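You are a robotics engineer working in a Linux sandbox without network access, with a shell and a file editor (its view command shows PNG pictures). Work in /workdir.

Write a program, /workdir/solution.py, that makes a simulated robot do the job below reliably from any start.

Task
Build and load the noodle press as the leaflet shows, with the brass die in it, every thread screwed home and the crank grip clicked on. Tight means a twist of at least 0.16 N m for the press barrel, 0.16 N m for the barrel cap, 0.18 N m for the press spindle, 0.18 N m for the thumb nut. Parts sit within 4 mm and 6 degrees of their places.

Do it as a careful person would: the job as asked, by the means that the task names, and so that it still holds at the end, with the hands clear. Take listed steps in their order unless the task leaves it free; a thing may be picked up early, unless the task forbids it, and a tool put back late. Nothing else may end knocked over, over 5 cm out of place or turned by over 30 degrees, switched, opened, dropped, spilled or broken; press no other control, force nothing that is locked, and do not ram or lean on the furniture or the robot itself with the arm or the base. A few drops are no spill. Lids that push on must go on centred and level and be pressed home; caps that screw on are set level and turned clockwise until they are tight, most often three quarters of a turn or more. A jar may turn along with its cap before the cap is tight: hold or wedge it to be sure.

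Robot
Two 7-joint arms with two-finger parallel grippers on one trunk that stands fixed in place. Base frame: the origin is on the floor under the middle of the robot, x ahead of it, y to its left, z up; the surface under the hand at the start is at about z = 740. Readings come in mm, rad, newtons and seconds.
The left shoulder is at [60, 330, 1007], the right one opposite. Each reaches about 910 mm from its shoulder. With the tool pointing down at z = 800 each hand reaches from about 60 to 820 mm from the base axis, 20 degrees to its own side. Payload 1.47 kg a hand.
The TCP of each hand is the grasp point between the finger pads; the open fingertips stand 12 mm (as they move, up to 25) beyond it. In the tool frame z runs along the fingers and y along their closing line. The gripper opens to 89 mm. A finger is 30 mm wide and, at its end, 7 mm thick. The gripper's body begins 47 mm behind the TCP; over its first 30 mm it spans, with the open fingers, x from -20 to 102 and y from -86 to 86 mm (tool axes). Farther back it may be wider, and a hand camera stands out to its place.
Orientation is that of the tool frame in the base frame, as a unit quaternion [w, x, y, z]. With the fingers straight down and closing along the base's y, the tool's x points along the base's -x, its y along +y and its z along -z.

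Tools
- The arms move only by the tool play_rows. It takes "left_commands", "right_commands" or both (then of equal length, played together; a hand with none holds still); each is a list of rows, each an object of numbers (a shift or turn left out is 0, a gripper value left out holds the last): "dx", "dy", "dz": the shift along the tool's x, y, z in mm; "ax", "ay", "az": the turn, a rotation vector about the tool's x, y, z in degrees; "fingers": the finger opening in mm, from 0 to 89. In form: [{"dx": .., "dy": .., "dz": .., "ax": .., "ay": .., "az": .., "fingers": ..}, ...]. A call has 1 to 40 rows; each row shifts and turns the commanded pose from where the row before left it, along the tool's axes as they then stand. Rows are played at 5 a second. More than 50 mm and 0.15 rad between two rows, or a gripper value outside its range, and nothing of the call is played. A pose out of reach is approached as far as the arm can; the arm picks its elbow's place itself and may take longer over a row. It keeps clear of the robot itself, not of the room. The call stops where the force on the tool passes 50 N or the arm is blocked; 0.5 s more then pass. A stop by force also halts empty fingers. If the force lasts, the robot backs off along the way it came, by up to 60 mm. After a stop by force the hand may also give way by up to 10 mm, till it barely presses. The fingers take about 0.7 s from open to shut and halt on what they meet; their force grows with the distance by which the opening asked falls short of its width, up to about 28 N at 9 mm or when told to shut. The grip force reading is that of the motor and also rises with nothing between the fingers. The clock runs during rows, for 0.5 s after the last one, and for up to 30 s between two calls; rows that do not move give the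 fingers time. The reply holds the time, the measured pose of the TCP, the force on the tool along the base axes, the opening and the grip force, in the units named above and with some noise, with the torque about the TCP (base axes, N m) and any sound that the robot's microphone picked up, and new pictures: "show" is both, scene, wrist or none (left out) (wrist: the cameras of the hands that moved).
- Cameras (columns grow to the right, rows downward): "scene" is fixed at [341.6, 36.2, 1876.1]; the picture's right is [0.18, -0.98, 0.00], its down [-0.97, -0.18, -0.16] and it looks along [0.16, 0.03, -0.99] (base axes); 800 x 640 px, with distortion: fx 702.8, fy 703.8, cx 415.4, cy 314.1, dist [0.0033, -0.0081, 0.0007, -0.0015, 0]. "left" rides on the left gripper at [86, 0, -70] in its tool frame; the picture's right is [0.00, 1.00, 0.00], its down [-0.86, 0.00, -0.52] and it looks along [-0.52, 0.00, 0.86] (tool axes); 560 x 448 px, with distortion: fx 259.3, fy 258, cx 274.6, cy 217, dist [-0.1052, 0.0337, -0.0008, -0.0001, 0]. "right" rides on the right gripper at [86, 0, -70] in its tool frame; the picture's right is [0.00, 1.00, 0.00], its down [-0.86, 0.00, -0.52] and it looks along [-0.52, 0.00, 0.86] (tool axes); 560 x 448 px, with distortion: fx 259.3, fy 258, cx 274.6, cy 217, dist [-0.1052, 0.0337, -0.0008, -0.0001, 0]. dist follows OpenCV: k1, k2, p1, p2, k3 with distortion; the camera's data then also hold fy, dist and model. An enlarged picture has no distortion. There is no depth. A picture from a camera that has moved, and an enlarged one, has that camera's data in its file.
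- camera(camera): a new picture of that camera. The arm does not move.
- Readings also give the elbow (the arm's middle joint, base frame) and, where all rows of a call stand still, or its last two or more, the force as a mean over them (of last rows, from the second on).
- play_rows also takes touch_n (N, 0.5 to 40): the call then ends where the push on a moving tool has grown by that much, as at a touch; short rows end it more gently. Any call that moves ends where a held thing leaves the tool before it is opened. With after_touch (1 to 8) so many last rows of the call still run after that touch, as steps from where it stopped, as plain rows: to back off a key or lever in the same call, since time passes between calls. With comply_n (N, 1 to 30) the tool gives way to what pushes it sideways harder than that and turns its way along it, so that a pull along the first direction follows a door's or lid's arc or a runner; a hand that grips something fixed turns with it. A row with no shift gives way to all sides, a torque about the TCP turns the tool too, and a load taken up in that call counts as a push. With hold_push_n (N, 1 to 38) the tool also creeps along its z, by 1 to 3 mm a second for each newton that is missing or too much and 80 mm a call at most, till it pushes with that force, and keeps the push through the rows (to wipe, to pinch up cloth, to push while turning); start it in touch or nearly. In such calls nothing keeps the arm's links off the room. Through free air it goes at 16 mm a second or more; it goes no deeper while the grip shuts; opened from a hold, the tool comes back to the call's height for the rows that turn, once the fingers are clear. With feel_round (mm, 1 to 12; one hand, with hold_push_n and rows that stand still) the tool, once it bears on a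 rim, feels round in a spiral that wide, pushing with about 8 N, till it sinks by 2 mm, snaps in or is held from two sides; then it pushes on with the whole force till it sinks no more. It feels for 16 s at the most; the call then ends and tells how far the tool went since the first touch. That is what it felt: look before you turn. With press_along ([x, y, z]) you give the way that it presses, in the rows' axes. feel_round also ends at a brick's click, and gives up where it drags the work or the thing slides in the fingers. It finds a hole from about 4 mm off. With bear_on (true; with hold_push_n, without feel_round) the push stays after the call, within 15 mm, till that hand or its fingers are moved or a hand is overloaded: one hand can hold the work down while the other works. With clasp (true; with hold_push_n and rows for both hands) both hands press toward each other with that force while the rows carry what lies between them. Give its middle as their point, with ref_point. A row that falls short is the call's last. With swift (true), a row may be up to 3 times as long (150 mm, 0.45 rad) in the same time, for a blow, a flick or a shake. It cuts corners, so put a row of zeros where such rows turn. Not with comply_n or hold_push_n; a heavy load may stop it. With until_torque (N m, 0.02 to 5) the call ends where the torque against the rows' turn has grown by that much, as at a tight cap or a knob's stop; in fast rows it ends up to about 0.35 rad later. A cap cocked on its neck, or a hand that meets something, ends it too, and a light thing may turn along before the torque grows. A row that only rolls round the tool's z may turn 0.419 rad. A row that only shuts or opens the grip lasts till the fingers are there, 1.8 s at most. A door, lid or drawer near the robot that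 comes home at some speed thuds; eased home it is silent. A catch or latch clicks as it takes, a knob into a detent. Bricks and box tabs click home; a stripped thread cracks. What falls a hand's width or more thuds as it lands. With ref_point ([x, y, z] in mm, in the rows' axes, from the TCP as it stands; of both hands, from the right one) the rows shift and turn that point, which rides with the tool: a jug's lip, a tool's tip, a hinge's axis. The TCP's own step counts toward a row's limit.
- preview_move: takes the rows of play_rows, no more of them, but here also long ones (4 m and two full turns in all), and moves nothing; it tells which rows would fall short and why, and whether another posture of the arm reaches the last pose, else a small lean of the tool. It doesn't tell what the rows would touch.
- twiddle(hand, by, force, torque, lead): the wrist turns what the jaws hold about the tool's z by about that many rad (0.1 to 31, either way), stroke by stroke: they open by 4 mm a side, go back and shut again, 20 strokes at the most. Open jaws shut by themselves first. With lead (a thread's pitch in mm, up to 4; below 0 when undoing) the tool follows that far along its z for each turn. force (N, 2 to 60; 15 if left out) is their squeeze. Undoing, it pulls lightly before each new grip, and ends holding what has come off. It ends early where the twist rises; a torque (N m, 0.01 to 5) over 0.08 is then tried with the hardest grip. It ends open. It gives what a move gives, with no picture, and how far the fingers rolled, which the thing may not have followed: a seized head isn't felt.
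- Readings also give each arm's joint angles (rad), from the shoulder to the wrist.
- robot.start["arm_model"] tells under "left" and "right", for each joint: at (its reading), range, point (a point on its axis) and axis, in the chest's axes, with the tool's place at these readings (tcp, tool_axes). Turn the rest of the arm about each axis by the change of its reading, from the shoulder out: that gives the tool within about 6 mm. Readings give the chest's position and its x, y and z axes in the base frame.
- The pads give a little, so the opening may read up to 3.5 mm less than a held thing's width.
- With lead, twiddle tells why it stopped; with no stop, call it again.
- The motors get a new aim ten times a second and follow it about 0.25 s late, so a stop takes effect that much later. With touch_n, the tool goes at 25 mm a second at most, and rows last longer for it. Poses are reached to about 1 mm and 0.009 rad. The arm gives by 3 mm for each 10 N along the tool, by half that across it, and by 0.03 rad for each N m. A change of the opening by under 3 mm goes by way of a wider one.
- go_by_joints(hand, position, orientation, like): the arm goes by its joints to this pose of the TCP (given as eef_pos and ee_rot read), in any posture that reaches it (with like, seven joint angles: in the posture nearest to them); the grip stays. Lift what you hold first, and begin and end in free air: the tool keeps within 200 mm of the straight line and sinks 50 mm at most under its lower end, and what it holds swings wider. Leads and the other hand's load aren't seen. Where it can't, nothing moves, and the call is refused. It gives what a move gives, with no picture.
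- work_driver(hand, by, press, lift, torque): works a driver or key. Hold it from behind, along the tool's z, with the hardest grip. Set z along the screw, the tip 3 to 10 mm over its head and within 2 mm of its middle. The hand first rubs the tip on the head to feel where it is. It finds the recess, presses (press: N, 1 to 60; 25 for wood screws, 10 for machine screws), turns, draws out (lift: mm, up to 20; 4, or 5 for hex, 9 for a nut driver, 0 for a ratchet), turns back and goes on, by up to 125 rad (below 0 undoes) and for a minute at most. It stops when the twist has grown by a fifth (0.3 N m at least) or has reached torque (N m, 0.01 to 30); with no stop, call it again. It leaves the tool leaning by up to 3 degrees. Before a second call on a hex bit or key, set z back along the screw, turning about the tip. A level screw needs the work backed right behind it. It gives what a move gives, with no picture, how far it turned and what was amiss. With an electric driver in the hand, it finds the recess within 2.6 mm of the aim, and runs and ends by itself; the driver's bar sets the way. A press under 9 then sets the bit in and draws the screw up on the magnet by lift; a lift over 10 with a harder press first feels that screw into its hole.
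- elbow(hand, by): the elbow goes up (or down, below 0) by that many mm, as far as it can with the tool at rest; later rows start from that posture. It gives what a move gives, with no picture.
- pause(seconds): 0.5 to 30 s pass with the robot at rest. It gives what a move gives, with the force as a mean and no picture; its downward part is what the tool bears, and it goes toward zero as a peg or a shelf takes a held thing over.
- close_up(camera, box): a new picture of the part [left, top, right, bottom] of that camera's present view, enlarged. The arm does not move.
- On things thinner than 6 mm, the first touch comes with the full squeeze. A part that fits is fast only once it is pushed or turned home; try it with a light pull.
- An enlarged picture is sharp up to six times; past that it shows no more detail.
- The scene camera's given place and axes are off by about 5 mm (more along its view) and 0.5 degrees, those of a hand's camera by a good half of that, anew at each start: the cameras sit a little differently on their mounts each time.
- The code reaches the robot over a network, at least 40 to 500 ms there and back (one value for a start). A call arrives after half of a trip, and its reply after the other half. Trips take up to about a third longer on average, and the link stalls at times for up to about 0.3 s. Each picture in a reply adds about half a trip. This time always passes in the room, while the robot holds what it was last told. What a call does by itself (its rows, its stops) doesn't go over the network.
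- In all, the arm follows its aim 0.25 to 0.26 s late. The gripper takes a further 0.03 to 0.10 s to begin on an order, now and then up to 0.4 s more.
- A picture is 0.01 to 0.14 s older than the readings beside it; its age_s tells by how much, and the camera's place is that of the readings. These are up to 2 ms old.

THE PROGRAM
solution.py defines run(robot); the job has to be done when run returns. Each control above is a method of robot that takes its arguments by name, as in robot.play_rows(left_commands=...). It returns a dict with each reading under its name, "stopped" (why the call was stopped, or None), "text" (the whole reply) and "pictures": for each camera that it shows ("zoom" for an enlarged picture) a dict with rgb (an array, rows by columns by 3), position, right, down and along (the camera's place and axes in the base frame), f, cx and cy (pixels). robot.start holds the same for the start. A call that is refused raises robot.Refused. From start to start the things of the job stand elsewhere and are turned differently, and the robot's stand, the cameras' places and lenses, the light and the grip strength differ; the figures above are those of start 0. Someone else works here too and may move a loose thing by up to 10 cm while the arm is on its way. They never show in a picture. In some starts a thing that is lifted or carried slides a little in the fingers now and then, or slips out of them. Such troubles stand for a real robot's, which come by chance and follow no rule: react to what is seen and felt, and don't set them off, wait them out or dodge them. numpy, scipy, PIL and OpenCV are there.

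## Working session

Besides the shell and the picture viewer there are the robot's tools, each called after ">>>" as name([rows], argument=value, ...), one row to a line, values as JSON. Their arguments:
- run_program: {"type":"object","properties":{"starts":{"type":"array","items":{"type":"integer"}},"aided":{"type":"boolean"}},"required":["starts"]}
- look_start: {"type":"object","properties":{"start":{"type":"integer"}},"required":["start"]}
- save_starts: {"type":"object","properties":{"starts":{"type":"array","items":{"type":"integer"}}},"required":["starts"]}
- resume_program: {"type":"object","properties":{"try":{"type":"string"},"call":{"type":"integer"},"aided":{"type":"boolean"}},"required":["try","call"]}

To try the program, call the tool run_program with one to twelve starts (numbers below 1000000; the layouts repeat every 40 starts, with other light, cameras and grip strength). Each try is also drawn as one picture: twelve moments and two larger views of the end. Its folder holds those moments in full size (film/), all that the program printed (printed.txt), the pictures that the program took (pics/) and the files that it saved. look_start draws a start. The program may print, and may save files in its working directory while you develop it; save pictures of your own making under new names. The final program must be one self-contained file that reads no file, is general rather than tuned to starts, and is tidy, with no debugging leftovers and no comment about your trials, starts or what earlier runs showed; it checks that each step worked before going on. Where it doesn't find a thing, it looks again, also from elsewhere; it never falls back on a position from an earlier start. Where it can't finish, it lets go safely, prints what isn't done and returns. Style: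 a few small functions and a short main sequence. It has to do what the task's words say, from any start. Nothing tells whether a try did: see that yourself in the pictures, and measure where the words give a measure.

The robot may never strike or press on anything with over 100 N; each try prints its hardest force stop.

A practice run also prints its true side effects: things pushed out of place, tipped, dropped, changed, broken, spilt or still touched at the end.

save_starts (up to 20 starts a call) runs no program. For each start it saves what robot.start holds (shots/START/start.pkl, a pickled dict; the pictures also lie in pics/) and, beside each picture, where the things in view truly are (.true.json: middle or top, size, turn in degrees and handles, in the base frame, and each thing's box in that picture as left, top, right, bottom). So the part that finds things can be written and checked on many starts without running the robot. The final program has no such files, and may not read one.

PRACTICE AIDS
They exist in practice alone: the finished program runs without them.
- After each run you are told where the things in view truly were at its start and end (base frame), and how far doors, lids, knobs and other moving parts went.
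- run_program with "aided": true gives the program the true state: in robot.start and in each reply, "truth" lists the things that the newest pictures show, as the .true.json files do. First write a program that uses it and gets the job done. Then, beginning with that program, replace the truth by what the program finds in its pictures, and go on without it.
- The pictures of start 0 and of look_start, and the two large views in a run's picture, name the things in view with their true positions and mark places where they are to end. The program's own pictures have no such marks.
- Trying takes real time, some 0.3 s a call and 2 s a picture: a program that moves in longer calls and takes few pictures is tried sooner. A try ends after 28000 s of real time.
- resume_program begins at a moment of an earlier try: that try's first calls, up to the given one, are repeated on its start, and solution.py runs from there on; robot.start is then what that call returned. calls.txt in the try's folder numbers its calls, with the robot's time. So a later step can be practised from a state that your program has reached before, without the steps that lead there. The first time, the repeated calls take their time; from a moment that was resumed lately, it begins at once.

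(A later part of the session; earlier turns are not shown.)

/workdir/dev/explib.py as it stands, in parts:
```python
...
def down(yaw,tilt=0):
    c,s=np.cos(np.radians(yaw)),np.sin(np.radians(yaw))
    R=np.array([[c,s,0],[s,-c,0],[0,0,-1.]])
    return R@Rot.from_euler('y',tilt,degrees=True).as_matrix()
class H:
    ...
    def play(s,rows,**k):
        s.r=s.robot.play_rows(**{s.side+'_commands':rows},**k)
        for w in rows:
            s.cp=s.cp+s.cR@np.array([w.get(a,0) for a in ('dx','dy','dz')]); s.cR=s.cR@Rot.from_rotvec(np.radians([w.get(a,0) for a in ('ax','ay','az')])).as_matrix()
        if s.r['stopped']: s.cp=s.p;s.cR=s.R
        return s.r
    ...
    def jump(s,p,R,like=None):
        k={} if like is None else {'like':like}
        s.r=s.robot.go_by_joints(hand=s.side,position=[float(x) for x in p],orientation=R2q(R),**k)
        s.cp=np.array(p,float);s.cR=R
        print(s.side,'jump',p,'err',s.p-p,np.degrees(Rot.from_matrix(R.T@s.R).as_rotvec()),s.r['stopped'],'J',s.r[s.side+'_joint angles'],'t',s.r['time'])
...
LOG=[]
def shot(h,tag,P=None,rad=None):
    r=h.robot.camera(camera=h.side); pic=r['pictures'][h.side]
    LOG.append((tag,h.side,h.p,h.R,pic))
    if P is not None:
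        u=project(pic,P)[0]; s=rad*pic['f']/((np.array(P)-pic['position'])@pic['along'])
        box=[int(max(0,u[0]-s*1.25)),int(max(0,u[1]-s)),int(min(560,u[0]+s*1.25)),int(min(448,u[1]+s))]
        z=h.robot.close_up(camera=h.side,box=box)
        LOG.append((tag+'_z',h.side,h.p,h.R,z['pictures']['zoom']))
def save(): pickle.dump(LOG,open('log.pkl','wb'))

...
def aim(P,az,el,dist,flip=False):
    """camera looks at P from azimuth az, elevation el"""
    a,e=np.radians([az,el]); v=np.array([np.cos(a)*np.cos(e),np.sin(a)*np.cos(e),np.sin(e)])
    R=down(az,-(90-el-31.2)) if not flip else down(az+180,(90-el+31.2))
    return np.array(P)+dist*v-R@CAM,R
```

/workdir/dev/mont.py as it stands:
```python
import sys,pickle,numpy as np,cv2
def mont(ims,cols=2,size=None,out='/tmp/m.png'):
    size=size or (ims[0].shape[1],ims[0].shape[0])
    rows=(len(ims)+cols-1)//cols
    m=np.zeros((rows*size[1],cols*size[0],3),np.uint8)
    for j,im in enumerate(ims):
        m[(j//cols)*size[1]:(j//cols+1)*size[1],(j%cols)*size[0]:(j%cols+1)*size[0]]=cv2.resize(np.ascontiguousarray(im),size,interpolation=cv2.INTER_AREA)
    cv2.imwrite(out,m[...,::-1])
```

View /tmp/m.png

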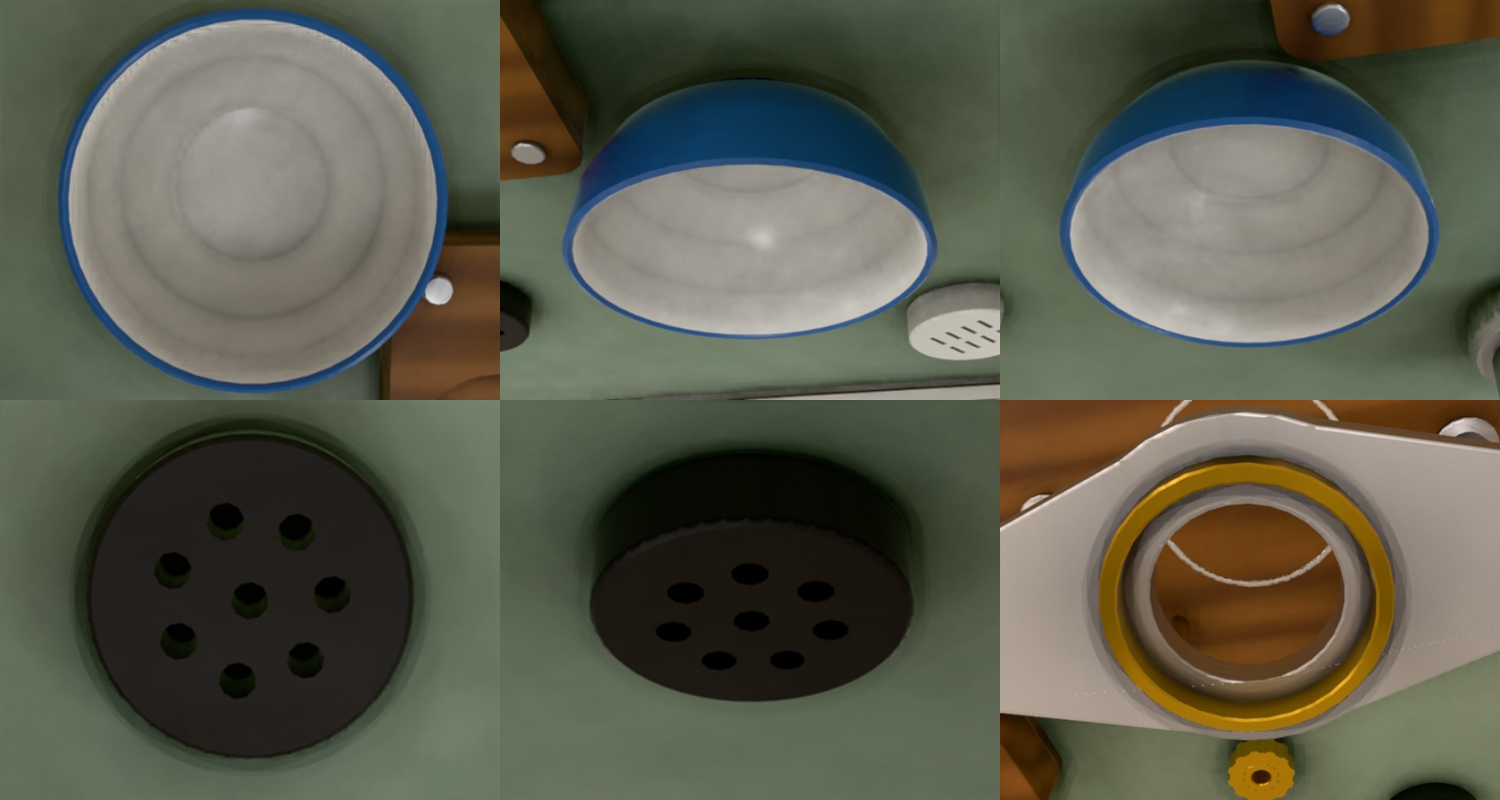

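```bash
cd /workdir
cd dev; cat > e1.py <<'E'
def run(robot):
    L,h=H(robot,'left'),H(robot,'right')
    L.jump([330,500,1100],down(0))
    h.jump([515,0,1050],down(30))
    def rep(tag):
        print(tag,h.p-h.cp,np.degrees(Rot.from_matrix(h.cR.T@h.R).as_rotvec()),h.r['time'])
    for i in range(5):
        h.play([{'dz':20}]); rep('down'); h.play([{}]*3); rep('  still'); h.play([{'dz':-20}]); rep('up')
    for i in range(8):
        h.play([{'dx':.05}]); rep('tiny')
    for i in range(8):
        h.play([{'dx':.3}]); rep('small')
    for i in range(6):
        h.play([{'dz':.5}]*4); rep('creep')
    for i in range(4):
        h.play([{'fingers':50+10*(i%2)}]); rep('fingers')
    for i in range(3):
        h.r=robot.pause(seconds=3); rep('pause')
    for i in range(4):
        h.play([{'dz':.5}]*4,touch_n=3); rep('creep touch')
    for i in range(4):
        h.play([{'dz':.5}]*4,comply_n=2); rep('creep comply')
    print(robot.preview_move(right_commands=[{'dx':300}])['text'])
    print(robot.preview_move(right_commands=[{'dx':30}]))
E
cat explib.py e1.py > ../solution.py; cd ..; python3 - <<'E'
import json,glob
for s in range(20):
    d={}
    for c in ('scene','left','right'):
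        for t in json.load(open(f'/workdir/shots/{s}/pics/000_{c}.true.json'))['things']:
            d[t['name']]=t
    print(s,[(n,t['centre'],t['size'],t['yaw']) for n,t in d.items() if n in('leaflet',) or 'starch' in n or 'stand' in n])
E
```

```text
0 []
1 []
2 []
3 []
4 []
5 []
6 []
7 []
8 []
9 []
10 []
11 []
12 []
13 []
14 []
15 []
16 []
17 []
18 []
19 []
```

>>> run_program(starts=[7], aided=true)

```text
start 7: the program ran to its end; ended at 68 s after 56 calls; force stops 0; side effects: none; picture: runs/006_start7/film.png
truly, at the start (base frame, mm): catch bowl middle [602.0, 195.0, 763.0], turned 3.0 degrees; fine die middle [783.0, -75.0, 747.0], turned -128.0 degrees; slotted die middle [744.0, 265.0, 747.0], turned 37.0 degrees; coarse die middle [698.0, 56.0, 747.0], turned 171.0 degrees; rice dough middle [492.0, -326.0, 769.0], turned -157.0 degrees; press piston middle [624.0, -348.0, 755.0], turned 65.0 degrees; press crank middle [743.0, -190.0, 759.0], turned -174.0 degrees; press barrel middle [497.0, 322.0, 792.0], turned -131.0 degrees; barrel cap middle [745.0, -282.0, 754.0], turned -83.0 degrees; press spindle middle [616.0, -139.0, 799.0], turned -81.0 degrees; thumb nut middle [643.0, -19.0, 747.0], turned -117.0 degrees; crank grip middle [629.0, -223.0, 791.0], turned -81.0 degrees
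truly, at the end (base frame, mm): catch bowl middle [602.0, 195.0, 763.0], turned 3.0 degrees; fine die middle [783.0, -75.0, 747.0], turned -128.0 degrees; slotted die middle [744.0, 265.0, 747.0], turned 37.0 degrees; coarse die middle [698.0, 56.0, 747.0], turned 171.0 degrees; rice dough middle [492.0, -326.0, 769.0], turned -157.0 degrees; press piston middle [624.0, -348.0, 755.0], turned 65.0 degrees; press crank middle [743.0, -190.0, 759.0], turned -174.0 degrees; press barrel middle [497.0, 322.0, 792.0], turned -131.0 degrees; barrel cap middle [745.0, -282.0, 754.0], turned -83.0 degrees; press spindle middle [616.0, -139.0, 799.0], turned -81.0 degrees; thumb nut middle [643.0, -19.0, 747.0], turned -117.0 degrees; crank grip middle [629.0, -223.0, 791.0], turned -81.0 degrees; spindle rack middle [623.0, -183.0, 761.0], turned -81.0 degrees; dough saucer middle [490.0, -230.0, 747.0], turned -90.0 degrees
0.78 0.1  0.1 ] [-0.11 -0.03  0.09] 62.1
creep comply [0.78 0.4  0.2 ] [-0.11 -0.03  0.09] 63.5
creep comply [0.58 0.3  0.  ] [-0.11 -0.03  0.09] 64.9
creep comply [ 0.68  0.5  -0.1 ] [-0.11 -0.03  0.09] 66.3
creep comply [0.68 0.5  0.5 ] [-0.11 -0.03  0.09] 67.7
right hand would fall short: row 1 (row 1: the arm is stretched; short by 196.0 mm and 0.0 rad; no clear posture reaches the last pose from here)
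{'stopped': None, 'text': 'every row is in reach', 'every row is in reach': '', 'truth': [{'name': 'catch bowl', 'centre': [602.0, 195.0, 763.0], 'size': [108.0, 105.0, 46.0], 'yaw': 3.0, 'tilt': 0, 'foot_top_z': [740.0, 786.0]}, {'name': 'fine die', 'centre': [783.0, -75.0, 747.0], 'size': [52.0, 52.0, 14.0], 'yaw': -128.0, 'tilt': 0, 'foot_top_z': [740.0, 754.0]}, {'name': 'slotted die', 'centre': [744.0, 265.0, 747.0], 'size': [52.0, 52.0, 14.0], 'yaw': 37.0, 'tilt': 0, 'foot_top_z': [740.0, 754.0]}, {'name': 'coarse die', 'centre': [698.0, 56.0, 747.0], 'size': [52.0, 52.0, 14.0], 'yaw': 171.0, 'tilt': 0, 'foot_top_z': [740.0, 754.0]}, {'name': 'rice dough', 'centre': [492.0, -326.0, 769.0], 'size': [45.0, 45.0, 58.0], 'yaw': -157.0, 'tilt': 0, 'foot_top_z': [740.0, 798.0]}, {'name': 'press piston', 'centre': [624.0, -348.0, 755.0], 'size': [47.0, 47.0, 31.0], 'yaw': 65.0, 'tilt': 0, 'foot_top_z': [740.0, 771.0]}, {'name': 'press crank', 'centre': [743.0, -190.0, 759.0], 'size': [90.0, 22.0, 39.0], 'yaw': -174.0, 'tilt': 0, 'foot_top_z': [740.0, 779.0]}, {'name': 'press barrel', 'centre': [497.0, 322.0, 792.0], 'size': [69.0, 69.0, 105.0], 'yaw': -131.0, 'tilt': 0, 'foot_top_z': [740.0, 845.0]}, {'name': 'barrel cap', 'centre': [745.0, -282.0, 754.0], 'size': [61.0, 61.0, 28.0], 'yaw': -83.0, 'tilt': 0, 'foot_top_z': [740.0, 768.0]}, {'name': 'press spindle', 'centre': [616.0, -139.0, 799.0], 'size': [26.0, 26.0, 107.0], 'yaw': -81.0, 'tilt': 0, 'foot_top_z': [746.0, 853.0]}, {'name': 'thumb nut', 'centre': [643.0, -19.0, 747.0], 'size': [30.0, 30.0, 15.0], 'yaw': -117.0, 'tilt': 0, 'foot_top_z': [740.0, 755.0]}, {'name': 'crank grip', 'centre': [629.0, -223.0, 791.0], 'size': [23.0, 23.0, 42.0], 'yaw': -81.0, 'tilt': 0, 'foot_top_z': [770.0, 812.0]}, {'name': 'spindle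 rack', 'centre': [623.0, -183.0, 761.0], 'size': [140.0, 50.0, 42.0], 'yaw': -81.0, 'tilt': 0, 'foot_top_z': [740.0, 782.0]}, {'name': 'dough saucer', 'centre': [490.0, -230.0, 747.0], 'size': [92.0, 90.0, 14.0], 'yaw': -90.0, 'tilt': 0, 'foot_top_z': [740.0, 754.0]}], 'pictures': {}}
```

```bash
cd /workdir; head -22 runs/006_start7/printed.txt | cut -c1-100
```

```text
left jump [330, 500, 1100] err [ 0.1 -0.2  0.2] [-0.11 -0.11  0.11] None J [-0.466, -0.531, -0.068, 
right jump [515, 0, 1050] err [-0.2  0.3 -0.3] [-0.17  0.19 -0.13] None J [0.283, 0.318, 0.431, 1.42
down [ 0.7  0.2 -0.2] [-0.11 -0.03  0.09] 7.2
  still [ 0.6  0.2 -0.1] [-0.11 -0.03  0.09] 8.3
up [-1.1  1.6 -0.5] [-0.11 -0.03  0.09] 9.1
down [0.4 1.6 0.4] [-0.11 -0.03  0.09] 9.9
  still [0.2 1.6 0. ] [-0.11 -0.03  0.09] 11.1
up [-0.3  0.9  0. ] [-0.11 -0.03  0.09] 12.0
down [-0.4  0.6 -0.4] [-0.11 -0.03  0.09] 12.8
  still [-0.5  0.6 -0.9] [-0.11 -0.03  0.09] 14.0
up [0.4 0.4 0.9] [-0.14  0.08  0.09] 15.1
down [0.9 0.2 1.2] [-0.11 -0.03  0.09] 15.8
  still [0.6 0.4 1.1] [-0.11 -0.03  0.09] 17.0
up [0.4 0.1 0.6] [-0.11 -0.03  0.09] 17.8
down [1.3 1.4 1.7] [-0.11 -0.03  0.09] 18.6
  still [1.1 1.4 1.4] [-0.11 -0.03  0.09] 19.8
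up [1.  0.9 0.4] [-0.11 -0.03  0.09] 20.6
tiny [0.96 0.88 0.6 ] [-0.11 -0.03  0.09] 21.4
tiny [0.91 0.85 0.6 ] [-0.11 -0.03  0.09] 22.1
tiny [0.87 0.83 0.6 ] [-0.11 -0.03  0.09] 22.9
tiny [ 0.83  0.5  -0.7 ] [-0.11 -0.03  0.09] 23.7
tiny [ 0.78  0.57 -0.6 ] [-0.11 -0.03  0.09] 24.5
```

```bash
cd /workdir; sed -n 23,56p runs/006_start7/printed.txt | cut -c1-100
```

```text
tiny [ 0.24 -0.25 -0.6 ] [-0.11 -0.03  0.09] 25.4
tiny [ 0.3  -0.17 -0.5 ] [-0.11 -0.03  0.09] 26.4
tiny [ 0.15 -0.2  -0.6 ] [-0.11 -0.03  0.09] 27.2
small [-0.11 -0.35 -0.6 ] [-0.11 -0.03  0.09] 28.0
small [-0.27 -0.5  -0.6 ] [-0.11 -0.03  0.09] 28.7
small [ 0.07  0.15 -0.4 ] [-0.11 -0.03  0.09] 29.5
small [0.21 0.3  0.4 ] [-0.11 -0.03  0.09] 30.3
small [-0.05 -0.15  0.4 ] [-0.11 -0.03  0.09] 31.1
small [-0.31 -0.3   0.4 ] [-0.11 -0.03  0.09] 31.9
small [0.23 0.45 0.1 ] [-0.11 -0.03  0.09] 32.7
small [ 0.58  0.9  -1.1 ] [-0.11 -0.03  0.09] 33.4
creep [0.68 0.8  0.2 ] [-0.11 -0.03  0.09] 34.8
creep [0.98 0.8  0.2 ] [-0.11 -0.03  0.09] 36.2
creep [0.38 0.1  0.  ] [-0.11 -0.03  0.09] 37.6
creep [ 0.38 -0.2  -0.2 ] [-0.11 -0.03  0.09] 39.0
creep [ 0.68 -0.2   0.8 ] [-0.11 -0.03  0.09] 40.4
creep [ 0.58 -0.1   0.5 ] [-0.11 -0.03  0.09] 41.7
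fingers [ 0.58 -0.1   0.5 ] [-0.11 -0.03  0.09] 42.9
fingers [ 0.58 -0.1   0.5 ] [-0.11 -0.03  0.09] 43.9
fingers [ 0.58 -0.1   0.5 ] [-0.11 -0.03  0.09] 44.9
fingers [ 0.58 -0.1   0.5 ] [-0.11 -0.03  0.09] 45.8
pause [0.58 0.   0.5 ] [-0.11 -0.03  0.09] 49.4
pause [ 0.58 -0.1   0.5 ] [-0.11 -0.03  0.09] 53.0
pause [ 0.58 -0.1   0.5 ] [-0.11 -0.03  0.09] 56.6
creep touch [ 0.88  0.2  -0.3 ] [-0.11 -0.03  0.09] 58.0
creep touch [ 0.68  0.2  -0.4 ] [-0.11 -0.03  0.09] 59.4
creep touch [0.78 0.2  0.6 ] [-0.11 -0.03  0.09] 60.8
creep touch [0.78 0.1  0.1 ] [-0.11 -0.03  0.09] 62.1
creep comply [0.78 0.4  0.2 ] [-0.11 -0.03  0.09] 63.5
creep comply [0.58 0.3  0.  ] [-0.11 -0.03  0.09] 64.9
creep comply [ 0.68  0.5  -0.1 ] [-0.11 -0.03  0.09] 66.3
creep comply [0.68 0.5  0.5 ] [-0.11 -0.03  0.09] 67.7
right hand would fall short: row 1 (row 1: the arm is stretched; short by 196.0 mm and 0.0 rad; no c
{'stopped': None, 'text': 'every row is in reach', 'every row is in reach': '', 'truth': [{'name': '
```

```bash
cd /workdir/dev; cat >> explib.py <<'E'
def ext(w): return 12.3+np.sqrt(55**2-(35.465-(89-w)/2)**2)-42.04
def st(h,tag=''):
    r=h.r;s=h.side
    extra=[l for l in r['text'].split('\n') if ':' not in l or not l.split(':')[0].startswith(('left','right','time','chest'))]
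    print(tag,'p',h.p,'F',r[s+'_ft_force'],'T',r[s+'_ft_torque'],'open',r[s+'_opening'],r[s+'_grasp_force'],'t',r['time'],extra)
def mv(h,p,R=None,step=35,**k):
    R=h.cR if R is None else R
    rows=h.rows(np.array(p,float),R,step)
    for i in range(0,len(rows),39):
        h.play(rows[i:i+39]+[{}],**k)
        if h.r['stopped']: break
    if h.r['stopped'] and not k: st(h,'!!STOP')
def fine(h,p,tol=.45):
    for i in range(6):
        e=np.array(p)-h.p
        if np.linalg.norm(e[:2])<tol: break
        h.play(h.rows(h.cp+e*[.7,.7,0],h.cR,n=1)+[{}])
def truth(h,n):
    r=h.robot.camera(camera='scene')
    for t in r.get('truth',[]):
        if t['name'] in n: print('   TRUTH',t['name'],t['centre'],t['yaw'],t['tilt'],t['foot_top_z'])
def pick(h,xy,ztip,w,yaw,tilt=0,up=930,wide=16):
    R=down(yaw,tilt); s=min(8,tilt*.3)
    G=np.array([xy[0],xy[1],ztip+(15-s)*np.sin(np.radians(tilt))])
    p=G-R@[-s,0,ext(w)]
    mv(h,[h.cp[0],h.cp[1],max(up,h.cp[2])]); mv(h,[p[0],p[1],up],R); h.play([{'fingers':min(89,w+wide)}])
    mv(h,p+[0,0,25]); mv(h,p,step=10); fine(h,p)
    h.play([{'fingers':0}]); st(h,'grasp')
    h.off=h.p-[xy[0],xy[1],740]
    mv(h,h.cp+[0,0,20],step=8); mv(h,[p[0],p[1],up]); h.play([{}]*3); st(h,'lifted')
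def over(h,xy,z,yaw,tilt=0,up=930):
    R=down(yaw,tilt); off=R@h.cR.T@h.off; h.off=off
    p=np.array([xy[0],xy[1],z])+off
    mv(h,[h.cp[0],h.cp[1],max(up,h.cp[2])]); mv(h,[p[0],p[1],max(up,p[2])],R); mv(h,p+[0,0,15]); mv(h,p,step=8); fine(h,p)
def lower(h,d,f=4,v=.8):
    mv(h,h.cp-[0,0,d],step=v,touch_n=f); st(h,'lowered foot %s'%(h.p-h.off))
def release(h,by=12,up=930):
    h.play([{'fingers':min(89,h.r[h.side+'_opening']+by)}]); mv(h,h.cp+[0,0,30],step=10); mv(h,[h.cp[0],h.cp[1],max(up,h.cp[2])])
def near(h,tag):
    r=h.robot.camera(camera=h.side); LOG.append((tag,h.side,h.p,h.R,r['pictures'][h.side]))
E
cat > e1.py <<'E'
def run(robot):
    L,h=H(robot,'left'),H(robot,'right')
    L.jump([400,400,1000],down(0))
    h.jump([400,-450,1000],down(0))
    SL=np.array([515.4,-.4])
    pick(L,[744,265],746,52,0); near(L,'slot')
    over(L,SL+[0,115],763,90); near(L,'slot over'); lower(L,12); release(L); truth(L,['slotted die'])
    pick(L,[698.3,56],746,52,-25); near(L,'coarse')
    over(L,SL+[0,-115],763,-90); lower(L,12); release(L)
    mv(L,[400,400,1000],down(0));truth(L,['coarse die'])
    # bowl: pinch at the side facing the robot, tool leaning outward
    def bowlR(az,lean):
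        R=down(az+90)   # tool y points along az
        return R@Rot.from_euler('x',lean,degrees=True).as_matrix()
    R=bowlR(180,15); print('bowl R',R)
    p=np.array([602-50,194.5,786-12])-R@[0,0,25]
    L.play([{'fingers':24}]); mv(L,p-R@[0,0,120],R); mv(L,p-R@[0,0,30]); mv(L,p,step=8); L.play([{'fingers':0}]); st(L,'bowl')
    L.off=L.p-[602,194.5,740]
    mv(L,L.cp+[0,0,20],step=6); mv(L,L.cp+[0,0,110]); L.play([{}]*3); st(L,'bowl up'); near(L,'bowl'); truth(L,['catch bowl'])
    mv(L,np.array([400,150,870])+L.off); mv(L,np.array([400,0,870])+L.off); mv(L,np.array([400,0,770])+L.off); near(L,'bowl2'); truth(L,['catch bowl'])
    mv(L,np.array([490,0,770])+L.off,step=15);  near(L,'bowl3')
    mv(L,np.array([512,0,770])+L.off,step=2,touch_n=3); st(L,'in')
    lower(L,14)
    near(L,'bowl4')
    L.play([{'fingers':12}]); st(L,'open'); L.play([{'dz':-5}]*8,touch_n=4); st(L,'out'); L.play([{'dz':-30}]*3)
    mv(L,[400,400,1000],down(0));truth(L,['catch bowl'])
    pick(h,[783,-75],743,52,20,20); near(h,'fine')
    over(h,[620,-440],744,-10,20); lower(h,10); release(h); truth(h,['fine die'])
    save()
E
cat explib.py e1.py > ../solution.py
```

```text
(no output)
```

>>> run_program(starts=[7], aided=true)

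```text
start 7: the program ran to its end; ended at 140 s after 94 calls; force stops 0; side effects: none; picture: runs/007_start7/film.png
truly, at the start (base frame, mm): catch bowl middle [602.0, 195.0, 763.0], turned 3.0 degrees; fine die middle [783.0, -75.0, 747.0], turned -128.0 degrees; slotted die middle [744.0, 265.0, 747.0], turned 37.0 degrees; coarse die middle [698.0, 56.0, 747.0], turned 171.0 degrees; rice dough middle [492.0, -326.0, 769.0], turned -157.0 degrees; press piston middle [624.0, -348.0, 755.0], turned 65.0 degrees; press crank middle [743.0, -190.0, 759.0], turned -174.0 degrees; press barrel middle [497.0, 322.0, 792.0], turned -131.0 degrees; barrel cap middle [745.0, -282.0, 754.0], turned -83.0 degrees; press spindle middle [616.0, -139.0, 799.0], turned -81.0 degrees; thumb nut middle [643.0, -19.0, 747.0], turned -117.0 degrees; crank grip middle [629.0, -223.0, 791.0], turned -81.0 degrees
truly, at the end (base frame, mm): catch bowl middle [564.0, 198.0, 763.0], turned -17.0 degrees; fine die middle [620.0, -440.0, 747.0], turned -157.0 degrees; slotted die middle [515.0, 114.0, 762.0], turned 126.0 degrees; coarse die middle [514.0, -115.0, 762.0], turned 106.0 degrees; rice dough middle [492.0, -326.0, 769.0], turned -157.0 degrees; press piston middle [624.0, -348.0, 755.0], turned 65.0 degrees; press crank middle [743.0, -190.0, 759.0], turned -174.0 degrees; press barrel middle [497.0, 322.0, 792.0], turned -131.0 degrees; barrel cap middle [745.0, -282.0, 754.0], turned -83.0 degrees; press spindle middle [616.0, -139.0, 799.0], turned -81.0 degrees; thumb nut middle [643.0, -19.0, 747.0], turned -117.0 degrees; crank grip middle [629.0, -223.0, 791.0], turned -81.0 degrees; dough saucer middle [490.0, -230.0, 747.0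], turned -90.0 degrees; spindle rack middle [623.0, -183.0, 761.0], turned -81.0 degrees; tapioca starch bag middle [955.0, -440.0, 838.0], turned -102.0 degrees
ted p [745.4 262.4 929.6] F [-1.1, -0.3, -0.7] T [-0.02, 0.04, 0.01] open 51.0 27.6 t 21.5 []
lowered foot [515.1 114.4 755. ] p [515.4 114.5 783.6] F [-0.2, -0.1, 1.0] T [0.0, 0.04, 0.01] open 51.0 27.6 t 35.1 ["stopped in row 14 (left hand): the force on the tool changed by as much as was asked; the commanded pose now lies on the row's line, as far along as the tool got"]
   TRUTH slotted die [515.0, 114.0, 762.0] 126.0 0 [755.0, 769.0]
grasp p [698.3  55.9 768.6] F [0.8, -0.7, -0.1] T [0.03, 0.0, 0.01] open 51.6 27.8 t 49.6 []
lifted p [696.7  56.5 929.4] F [0.8, -0.8, -0.2] T [0.0, -0.02, 0.0] open 51.6 27.3 t 53.9 []
lowered foot [ 514.09 -115.46  754.9 ] p [ 514.  -115.5  783.5] F [0.1, -1.1, 0.6] T [0.01, 0.08, -0.01] open 51.6 27.5 t 64.9 ["stopped in row 15 (left hand): the force on the tool changed by as much as was asked; the commanded pose now lies on the row's line, as far along as the tool got"]
   TRUTH coarse die [514.0, -115.0, 762.0] 106.0 0 [755.0, 769.0]
bowl R [[-0.   -0.97  0.26]
 [-1.    0.   -0.  ]
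 [ 0.   -0.26 -0.97]]
bowl p [546.2 193.2 798.1] F [-0.6, -0.6, 0.7] T [-0.01, 0.05, 0.02] open 6.7 27.8 t 81.7 []
bowl up p [544.7 193.9 929.3] F [0.0, 0.3, 0.5] T [-0.01, 0.03, 0.01] open 0.0 22.9 t 85.6 ['stopped in row 1 (left hand): the held thing left the tool; the commanded pose is now the measured one']
   TRUTH catch bowl [564.0, 198.0, 763.0] -17.0 0 [740.0, 786.0]
   TRUTH catch bowl [564.0, 198.0, 763.0] -17.0 0 [740.0, 786.0]
in p [455.9  -1.6 827.7] F [0.3, 0.3, -0.2] T [0.04, -0.02, 0.02] open 0.0 22.9 t 96.3 []
lowered foot [512.5   0.3 754.4] p [456.7  -1.  812.5] F [-0.8, -0.3, -0.2] T [-0.01, -0.02, -0.02] open 0.0 22.7 t 100.7 []
open p [456.3  -1.1 812.6] F [-2.1, 0.1, -0.1] T [0.01, -0.05, 0.02] open 11.6 0.0 t 101.8 []
out p [446.2  -1.  852. ] F [0.6, -0.1, -0.1] T [-0.02, -0.01, 0.01] open 12.3 0.1 t 104.0 []
   TRUTH catch bowl [564.0, 198.0, 763.0] -17.0 0 [740.0, 786.0]
grasp p [781.1 -75.3 770.2] F [1.0, 0.7, 0.0] T [-0.01, -0.01, -0.03] open 51.3 27.7 t 121.3 []
lifted p [782.5 -75.7 932.4] F [0.2, 0.1, -2.7] T [0.01, -0.02, 0.01] open 51.3 27.8 t 125.6 []
lowered foot [ 619.1  -440.19  740.  ] p [ 617.3 -439.5  770.2] F [0.5, -0.1, -2.6] T [0.01, 0.01, 0.01] open 51.3 28.8 t 136.2 ["stopped in row 8 (right hand): the force on the tool changed by as much as was asked; the commanded pose now lies on the row's line, as far along as the tool got"]
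   TRUTH fine die [620.0, -440.0, 747.0] -157.0 0 [740.0, 754.0]
```

```bash
cd /workdir; cut -c1-260 runs/007_start7/printed.txt | head -24; cd dev; cat > show.py <<'E'
from mont import *
import glob
d=sorted(glob.glob('../runs/*'))[-1] if len(sys.argv)<2 else glob.glob(f'../runs/{sys.argv[1]}*')[0]
L=pickle.load(open(d+'/log.pkl','rb'))
print([l[0] for l in L])
mont([l[4]['rgb'] for l in L],4,(440,352))
E
python3 show.py
```

```text
left jump [400, 400, 1000] err [-0.5 -0.2  0.2] [ 0.11 -0.11 -0.11] None J [-0.627, -0.473, 0.361, 2.365, 0.169, 1.23, -0.358] t 3.2
right jump [400, -450, 1000] err [ 0.4  0.2 -0.2] [ 0.11 -0.11  0.11] None J [1.047, -0.949, -0.993, 2.265, -0.749, 1.539, 0.349] t 6.2
grasp p [744.1 264.7 768.6] F [0.3, -1.1, -0.6] T [0.0, 0.0, 0.0] open 51.0 27.1 t 17.1 []
lifted p [745.4 262.4 929.6] F [-1.1, -0.3, -0.7] T [-0.02, 0.04, 0.01] open 51.0 27.6 t 21.5 []
lowered foot [515.1 114.4 755. ] p [515.4 114.5 783.6] F [-0.2, -0.1, 1.0] T [0.0, 0.04, 0.01] open 51.0 27.6 t 35.1 ["stopped in row 14 (left hand): the force on the tool changed by as much as was asked; the commanded pose now lies on the row's line, as far a
   TRUTH slotted die [515.0, 114.0, 762.0] 126.0 0 [755.0, 769.0]
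grasp p [698.3  55.9 768.6] F [0.8, -0.7, -0.1] T [0.03, 0.0, 0.01] open 51.6 27.8 t 49.6 []
lifted p [696.7  56.5 929.4] F [0.8, -0.8, -0.2] T [0.0, -0.02, 0.0] open 51.6 27.3 t 53.9 []
lowered foot [ 514.09 -115.46  754.9 ] p [ 514.  -115.5  783.5] F [0.1, -1.1, 0.6] T [0.01, 0.08, -0.01] open 51.6 27.5 t 64.9 ["stopped in row 15 (left hand): the force on the tool changed by as much as was asked; the commanded pose now lies on the row's line
   TRUTH coarse die [514.0, -115.0, 762.0] 106.0 0 [755.0, 769.0]
bowl R [[-0.   -0.97  0.26]
 [-1.    0.   -0.  ]
 [ 0.   -0.26 -0.97]]
bowl p [546.2 193.2 798.1] F [-0.6, -0.6, 0.7] T [-0.01, 0.05, 0.02] open 6.7 27.8 t 81.7 []
bowl up p [544.7 193.9 929.3] F [0.0, 0.3, 0.5] T [-0.01, 0.03, 0.01] open 0.0 22.9 t 85.6 ['stopped in row 1 (left hand): the held thing left the tool; the commanded pose is now the measured one']
   TRUTH catch bowl [564.0, 198.0, 763.0] -17.0 0 [740.0, 786.0]
   TRUTH catch bowl [564.0, 198.0, 763.0] -17.0 0 [740.0, 786.0]
in p [455.9  -1.6 827.7] F [0.3, 0.3, -0.2] T [0.04, -0.02, 0.02] open 0.0 22.9 t 96.3 []
lowered foot [512.5   0.3 754.4] p [456.7  -1.  812.5] F [-0.8, -0.3, -0.2] T [-0.01, -0.02, -0.02] open 0.0 22.7 t 100.7 []
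open p [456.3  -1.1 812.6] F [-2.1, 0.1, -0.1] T [0.01, -0.05, 0.02] open 11.6 0.0 t 101.8 []
out p [446.2  -1.  852. ] F [0.6, -0.1, -0.1] T [-0.02, -0.01, 0.01] open 12.3 0.1 t 104.0 []
   TRUTH catch bowl [564.0, 198.0, 763.0] -17.0 0 [740.0, 786.0]
grasp p [781.1 -75.3 770.2] F [1.0, 0.7, 0.0] T [-0.01, -0.01, -0.03] open 51.3 27.7 t 121.3 []
lifted p [782.5 -75.7 932.4] F [0.2, 0.1, -2.7] T [0.01, -0.02, 0.01] open 51.3 27.8 t 125.6 []
['slot', 'slot over', 'coarse', 'bowl', 'bowl2', 'bowl3', 'bowl4', 'fine']
```

View /tmp/m.png

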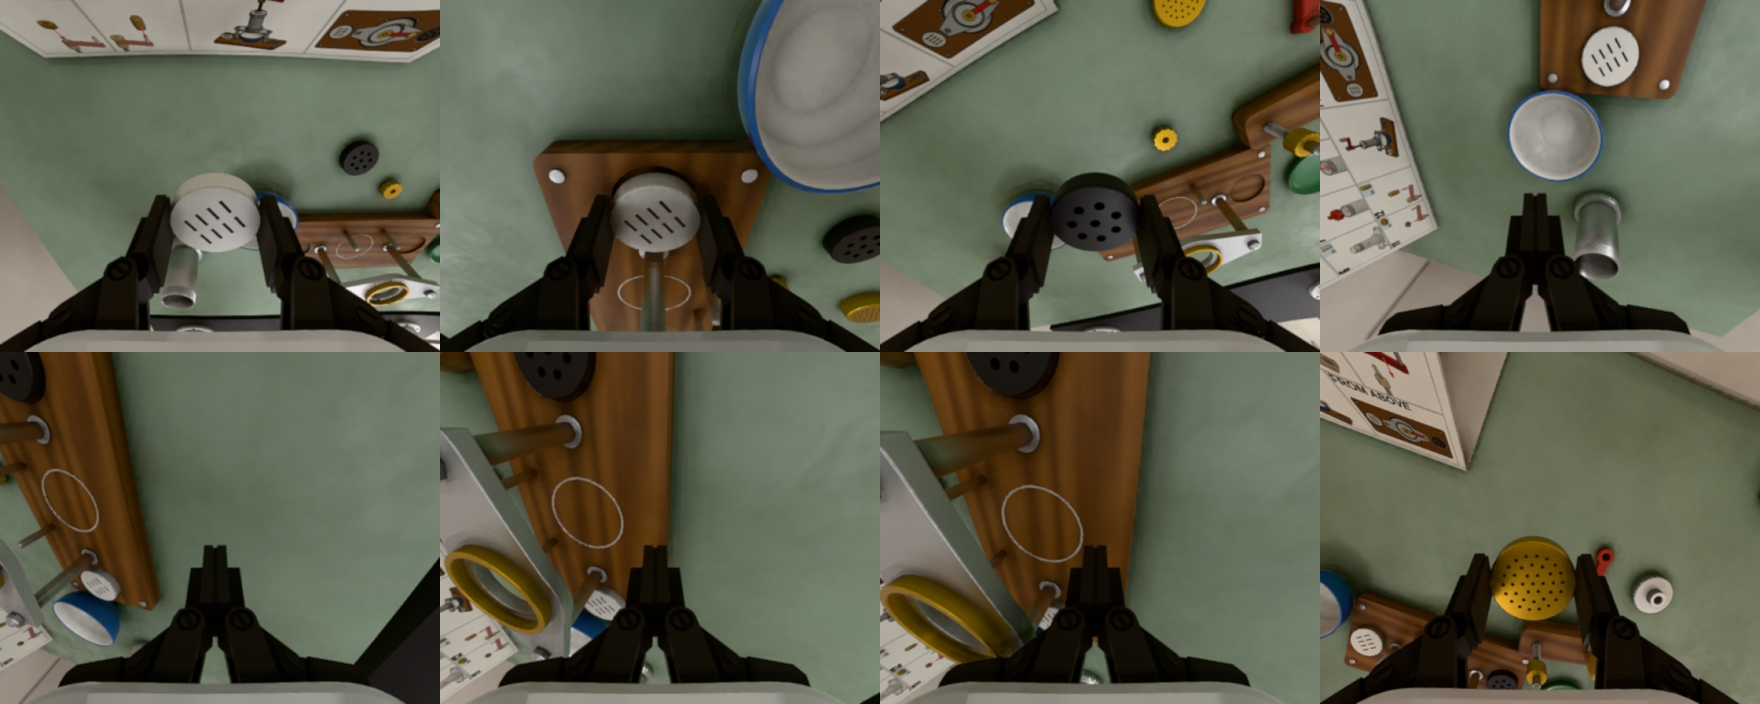

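```bash
cd /workdir/dev; cat > e1.py <<'E'
def bowlR(az,lean):
    return down(az+90)@Rot.from_euler('x',lean,degrees=True).as_matrix()
def tr(h,n):
    r=h.robot.camera(camera='scene')
    t=[t for t in r['truth'] if t['name']==n]
    r=h.robot.camera(camera=h.side)
    t=t or [t for t in r['truth'] if t['name']==n]
    print('   TRUTH',t[0] if t else None); return np.array(t[0]['centre']) if t else None
def run(robot):
    L,h=H(robot,'left'),H(robot,'right')
    L.jump([400,400,1000],down(0))
    p,R=aim([580,195,800],-80,25,330); h.jump(p,R)
    c=np.array([602,194.5,763])
    for depth,lean in ((12,15),(20,15),(26,20),(20,25)):
        R=bowlR(180,lean)
        p=np.array([c[0]-51.5,c[1],786])+R@[0,0,depth-25]
        L.play([{'fingers':26}]); mv(L,p-R@[0,0,120],R); mv(L,p-R@[0,0,30]); mv(L,p,step=8); st(L,'at'); L.play([{'fingers':0}]); st(L,f'bowl {depth} {lean}')
        mv(L,L.cp+[0,0,12],step=4); L.play([{}]*10); st(L,'up'); tr(L,'catch bowl'); shot(h,'b',[580,195,800],70);  LOG.pop(-2)
        L.play([{}]*20); st(L,'up');tr(L,'catch bowl'); near(L,'own')
        mv(L,L.cp-[0,0,12],step=2); L.play([{'fingers':26}]); L.play([{'dz':-20}]*5); c=tr(L,'catch bowl')
    save()
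E
cat explib.py e1.py > ../solution.py
```

```text
(no output)
```

>>> run_program(starts=[7], aided=true)

```text
start 7: the program ran to its end; ended at 89 s after 82 calls; force stops 0; side effects: none; picture: runs/008_start7/film.png
truly, at the start (base frame, mm): catch bowl middle [602.0, 195.0, 763.0], turned 3.0 degrees; fine die middle [783.0, -75.0, 747.0], turned -128.0 degrees; slotted die middle [744.0, 265.0, 747.0], turned 37.0 degrees; coarse die middle [698.0, 56.0, 747.0], turned 171.0 degrees; rice dough middle [492.0, -326.0, 769.0], turned -157.0 degrees; press piston middle [624.0, -348.0, 755.0], turned 65.0 degrees; press crank middle [743.0, -190.0, 759.0], turned -174.0 degrees; press barrel middle [497.0, 322.0, 792.0], turned -131.0 degrees; barrel cap middle [745.0, -282.0, 754.0], turned -83.0 degrees; press spindle middle [616.0, -139.0, 799.0], turned -81.0 degrees; thumb nut middle [643.0, -19.0, 747.0], turned -117.0 degrees; crank grip middle [629.0, -223.0, 791.0], turned -81.0 degrees
truly, at the end (base frame, mm): catch bowl middle [605.0, 192.0, 763.0], turned 3.0 degrees; slotted die middle [744.0, 265.0, 747.0], turned 37.0 degrees; coarse die middle [698.0, 56.0, 747.0], turned 171.0 degrees; press piston middle [624.0, -348.0, 755.0], turned 65.0 degrees; press crank middle [743.0, -190.0, 759.0], turned -174.0 degrees; press barrel middle [497.0, 322.0, 792.0], turned -131.0 degrees; barrel cap middle [745.0, -282.0, 754.0], turned -83.0 degrees; press spindle middle [616.0, -139.0, 799.0], turned -81.0 degrees; thumb nut middle [643.0, -19.0, 747.0], turned -117.0 degrees; crank grip middle [629.0, -223.0, 791.0], turned -81.0 degrees; spindle rack middle [623.0, -183.0, 761.0], turned -81.0 degrees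; leaflet middle [922.0, 247.0, 873.0], turned -91.0 degrees
 105.0, 46.0], 'yaw': 3.0, 'tilt': 0, 'foot_top_z': [740.0, 786.0]}
at p [548.8 191.5 790.7] F [-0.4, 0.1, -0.6] T [-0.01, 0.03, 0.02] open 26.1 0.0 t 33.0 []
bowl 20 15 p [548.7 191.5 790.5] F [-0.3, 0.8, 0.5] T [0.01, 0.04, 0.0] open 6.8 27.7 t 34.1 []
up p [549.3 192.2 803.8] F [0.2, -0.1, 0.2] T [0.01, 0.06, 0.03] open 6.8 28.1 t 38.1 []
   TRUTH {'name': 'catch bowl', 'centre': [604.0, 192.0, 781.0], 'size': [108.0, 105.0, 46.0], 'yaw': 2.0, 'tilt': 6, 'foot_top_z': [752.0, 810.0]}
up p [549.3 192.2 803.8] F [-0.7, -0.2, -1.0] T [0.03, 0.04, -0.01] open 6.8 27.9 t 43.1 []
   TRUTH {'name': 'catch bowl', 'centre': [604.0, 192.0, 781.0], 'size': [108.0, 105.0, 46.0], 'yaw': 2.0, 'tilt': 6, 'foot_top_z': [752.0, 810.0]}
   TRUTH {'name': 'catch bowl', 'centre': [602.0, 193.0, 763.0], 'size': [108.0, 105.0, 46.0], 'yaw': 4.0, 'tilt': 0, 'foot_top_z': [740.0, 786.0]}
at p [551.6 192.9 785.6] F [0.9, 0.2, -0.5] T [0.03, 0.03, 0.0] open 26.0 0.0 t 53.0 []
bowl 26 20 p [551.6 192.9 785.3] F [-0.3, -0.2, 0.8] T [0.0, 0.01, -0.02] open 7.7 27.7 t 54.2 []
up p [551.  192.9 798. ] F [0.3, -0.7, -0.7] T [0.01, 0.06, 0.03] open 7.7 28.4 t 58.1 []
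   TRUTH {'name': 'catch bowl', 'centre': [605.0, 192.0, 781.0], 'size': [108.0, 105.0, 46.0], 'yaw': 3.0, 'tilt': 6, 'foot_top_z': [753.0, 810.0]}
up p [551.  192.9 798. ] F [0.3, -0.2, 0.3] T [0.0, 0.04, 0.03] open 7.7 27.9 t 63.4 []
   TRUTH {'name': 'catch bowl', 'centre': [605.0, 192.0, 781.0], 'size': [108.0, 105.0, 46.0], 'yaw': 3.0, 'tilt': 6, 'foot_top_z': [753.0, 810.0]}
   TRUTH {'name': 'catch bowl', 'centre': [602.0, 192.0, 763.0], 'size': [108.0, 105.0, 46.0], 'yaw': 3.0, 'tilt': 0, 'foot_top_z': [740.0, 786.0]}
at p [548.7 192.5 791.4] F [-0.1, 0.5, -0.5] T [0.05, 0.03, -0.01] open 26.2 0.1 t 73.2 []
bowl 20 25 p [548.6 192.6 791.1] F [0.8, 1.3, 0.5] T [-0.01, 0.05, -0.02] open 6.7 27.8 t 74.4 []
up p [548.7 192.7 803.1] F [-0.4, -0.7, -0.9] T [0.01, 0.07, 0.0] open 6.7 27.7 t 78.3 []
   TRUTH {'name': 'catch bowl', 'centre': [607.0, 192.0, 790.0], 'size': [108.0, 105.0, 46.0], 'yaw': 3.0, 'tilt': 17, 'foot_top_z': [752.0, 828.0]}
up p [548.7 192.7 803.1] F [0.8, 0.0, -0.4] T [0.0, 0.07, 0.0] open 6.7 28.1 t 83.4 []
   TRUTH {'name': 'catch bowl', 'centre': [607.0, 192.0, 790.0], 'size': [108.0, 105.0, 46.0], 'yaw': 3.0, 'tilt': 17, 'foot_top_z': [752.0, 828.0]}
   TRUTH {'name': 'catch bowl', 'centre': [605.0, 192.0, 763.0], 'size': [108.0, 105.0, 46.0], 'yaw': 3.0, 'tilt': 0, 'foot_top_z': [740.0, 786.0]}
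```

```bash
cd /workdir; cut -c1-180 runs/008_start7/printed.txt | head -24; cd dev; python3 show.py
```

```text
left jump [400, 400, 1000] err [-0.1  0.5  0.1] [ 0.   -0.11 -0.23] None J [-0.628, -0.469, 0.361, 2.363, 0.171, 1.229, -0.358] t 3.1
right jump [612.76   9.19 929.14] err [-0.56  1.81  0.16] [-0.2   0.2  -0.28] None J [0.091, 0.585, 0.384, 1.508, 0.436, 0.991, 1.567] t 4.9
at p [548.4 195.5 798.5] F [0.4, 0.1, 0.6] T [0.06, 0.01, -0.01] open 25.7 0.0 t 12.4 []
bowl 12 15 p [547.5 195.  798.2] F [0.2, 1.2, 1.1] T [0.04, 0.07, -0.03] open 6.5 27.7 t 13.6 []
up p [547.2 194.8 810.6] F [0.3, -0.7, -0.6] T [0.03, 0.07, 0.0] open 6.5 27.1 t 17.5 []
   TRUTH {'name': 'catch bowl', 'centre': [604.0, 194.0, 782.0], 'size': [108.0, 105.0, 46.0], 'yaw': 3.0, 'tilt': 7, 'foot_top_z': [751.0, 812.0]}
up p [547.2 194.8 810.6] F [-0.5, 0.3, 0.0] T [0.0, 0.04, 0.02] open 6.5 27.7 t 22.6 []
   TRUTH {'name': 'catch bowl', 'centre': [604.0, 194.0, 782.0], 'size': [108.0, 105.0, 46.0], 'yaw': 3.0, 'tilt': 7, 'foot_top_z': [751.0, 812.0]}
   TRUTH {'name': 'catch bowl', 'centre': [602.0, 192.0, 763.0], 'size': [108.0, 105.0, 46.0], 'yaw': 3.0, 'tilt': 0, 'foot_top_z': [740.0, 786.0]}
at p [548.8 191.5 790.7] F [-0.4, 0.1, -0.6] T [-0.01, 0.03, 0.02] open 26.1 0.0 t 33.0 []
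bowl 20 15 p [548.7 191.5 790.5] F [-0.3, 0.8, 0.5] T [0.01, 0.04, 0.0] open 6.8 27.7 t 34.1 []
up p [549.3 192.2 803.8] F [0.2, -0.1, 0.2] T [0.01, 0.06, 0.03] open 6.8 28.1 t 38.1 []
   TRUTH {'name': 'catch bowl', 'centre': [604.0, 192.0, 781.0], 'size': [108.0, 105.0, 46.0], 'yaw': 2.0, 'tilt': 6, 'foot_top_z': [752.0, 810.0]}
up p [549.3 192.2 803.8] F [-0.7, -0.2, -1.0] T [0.03, 0.04, -0.01] open 6.8 27.9 t 43.1 []
   TRUTH {'name': 'catch bowl', 'centre': [604.0, 192.0, 781.0], 'size': [108.0, 105.0, 46.0], 'yaw': 2.0, 'tilt': 6, 'foot_top_z': [752.0, 810.0]}
   TRUTH {'name': 'catch bowl', 'centre': [602.0, 193.0, 763.0], 'size': [108.0, 105.0, 46.0], 'yaw': 4.0, 'tilt': 0, 'foot_top_z': [740.0, 786.0]}
at p [551.6 192.9 785.6] F [0.9, 0.2, -0.5] T [0.03, 0.03, 0.0] open 26.0 0.0 t 53.0 []
bowl 26 20 p [551.6 192.9 785.3] F [-0.3, -0.2, 0.8] T [0.0, 0.01, -0.02] open 7.7 27.7 t 54.2 []
up p [551.  192.9 798. ] F [0.3, -0.7, -0.7] T [0.01, 0.06, 0.03] open 7.7 28.4 t 58.1 []
   TRUTH {'name': 'catch bowl', 'centre': [605.0, 192.0, 781.0], 'size': [108.0, 105.0, 46.0], 'yaw': 3.0, 'tilt': 6, 'foot_top_z': [753.0, 810.0]}
up p [551.  192.9 798. ] F [0.3, -0.2, 0.3] T [0.0, 0.04, 0.03] open 7.7 27.9 t 63.4 []
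   TRUTH {'name': 'catch bowl', 'centre': [605.0, 192.0, 781.0], 'size': [108.0, 105.0, 46.0], 'yaw': 3.0, 'tilt': 6, 'foot_top_z': [753.0, 810.0]}
   TRUTH {'name': 'catch bowl', 'centre': [602.0, 192.0, 763.0], 'size': [108.0, 105.0, 46.0], 'yaw': 3.0, 'tilt': 0, 'foot_top_z': [740.0, 786.0]}
at p [548.7 192.5 791.4] F [-0.1, 0.5, -0.5] T [0.05, 0.03, -0.01] open 26.2 0.1 t 73.2 []
['b_z', 'own', 'b_z', 'own', 'b_z', 'own', 'b_z', 'own']
```

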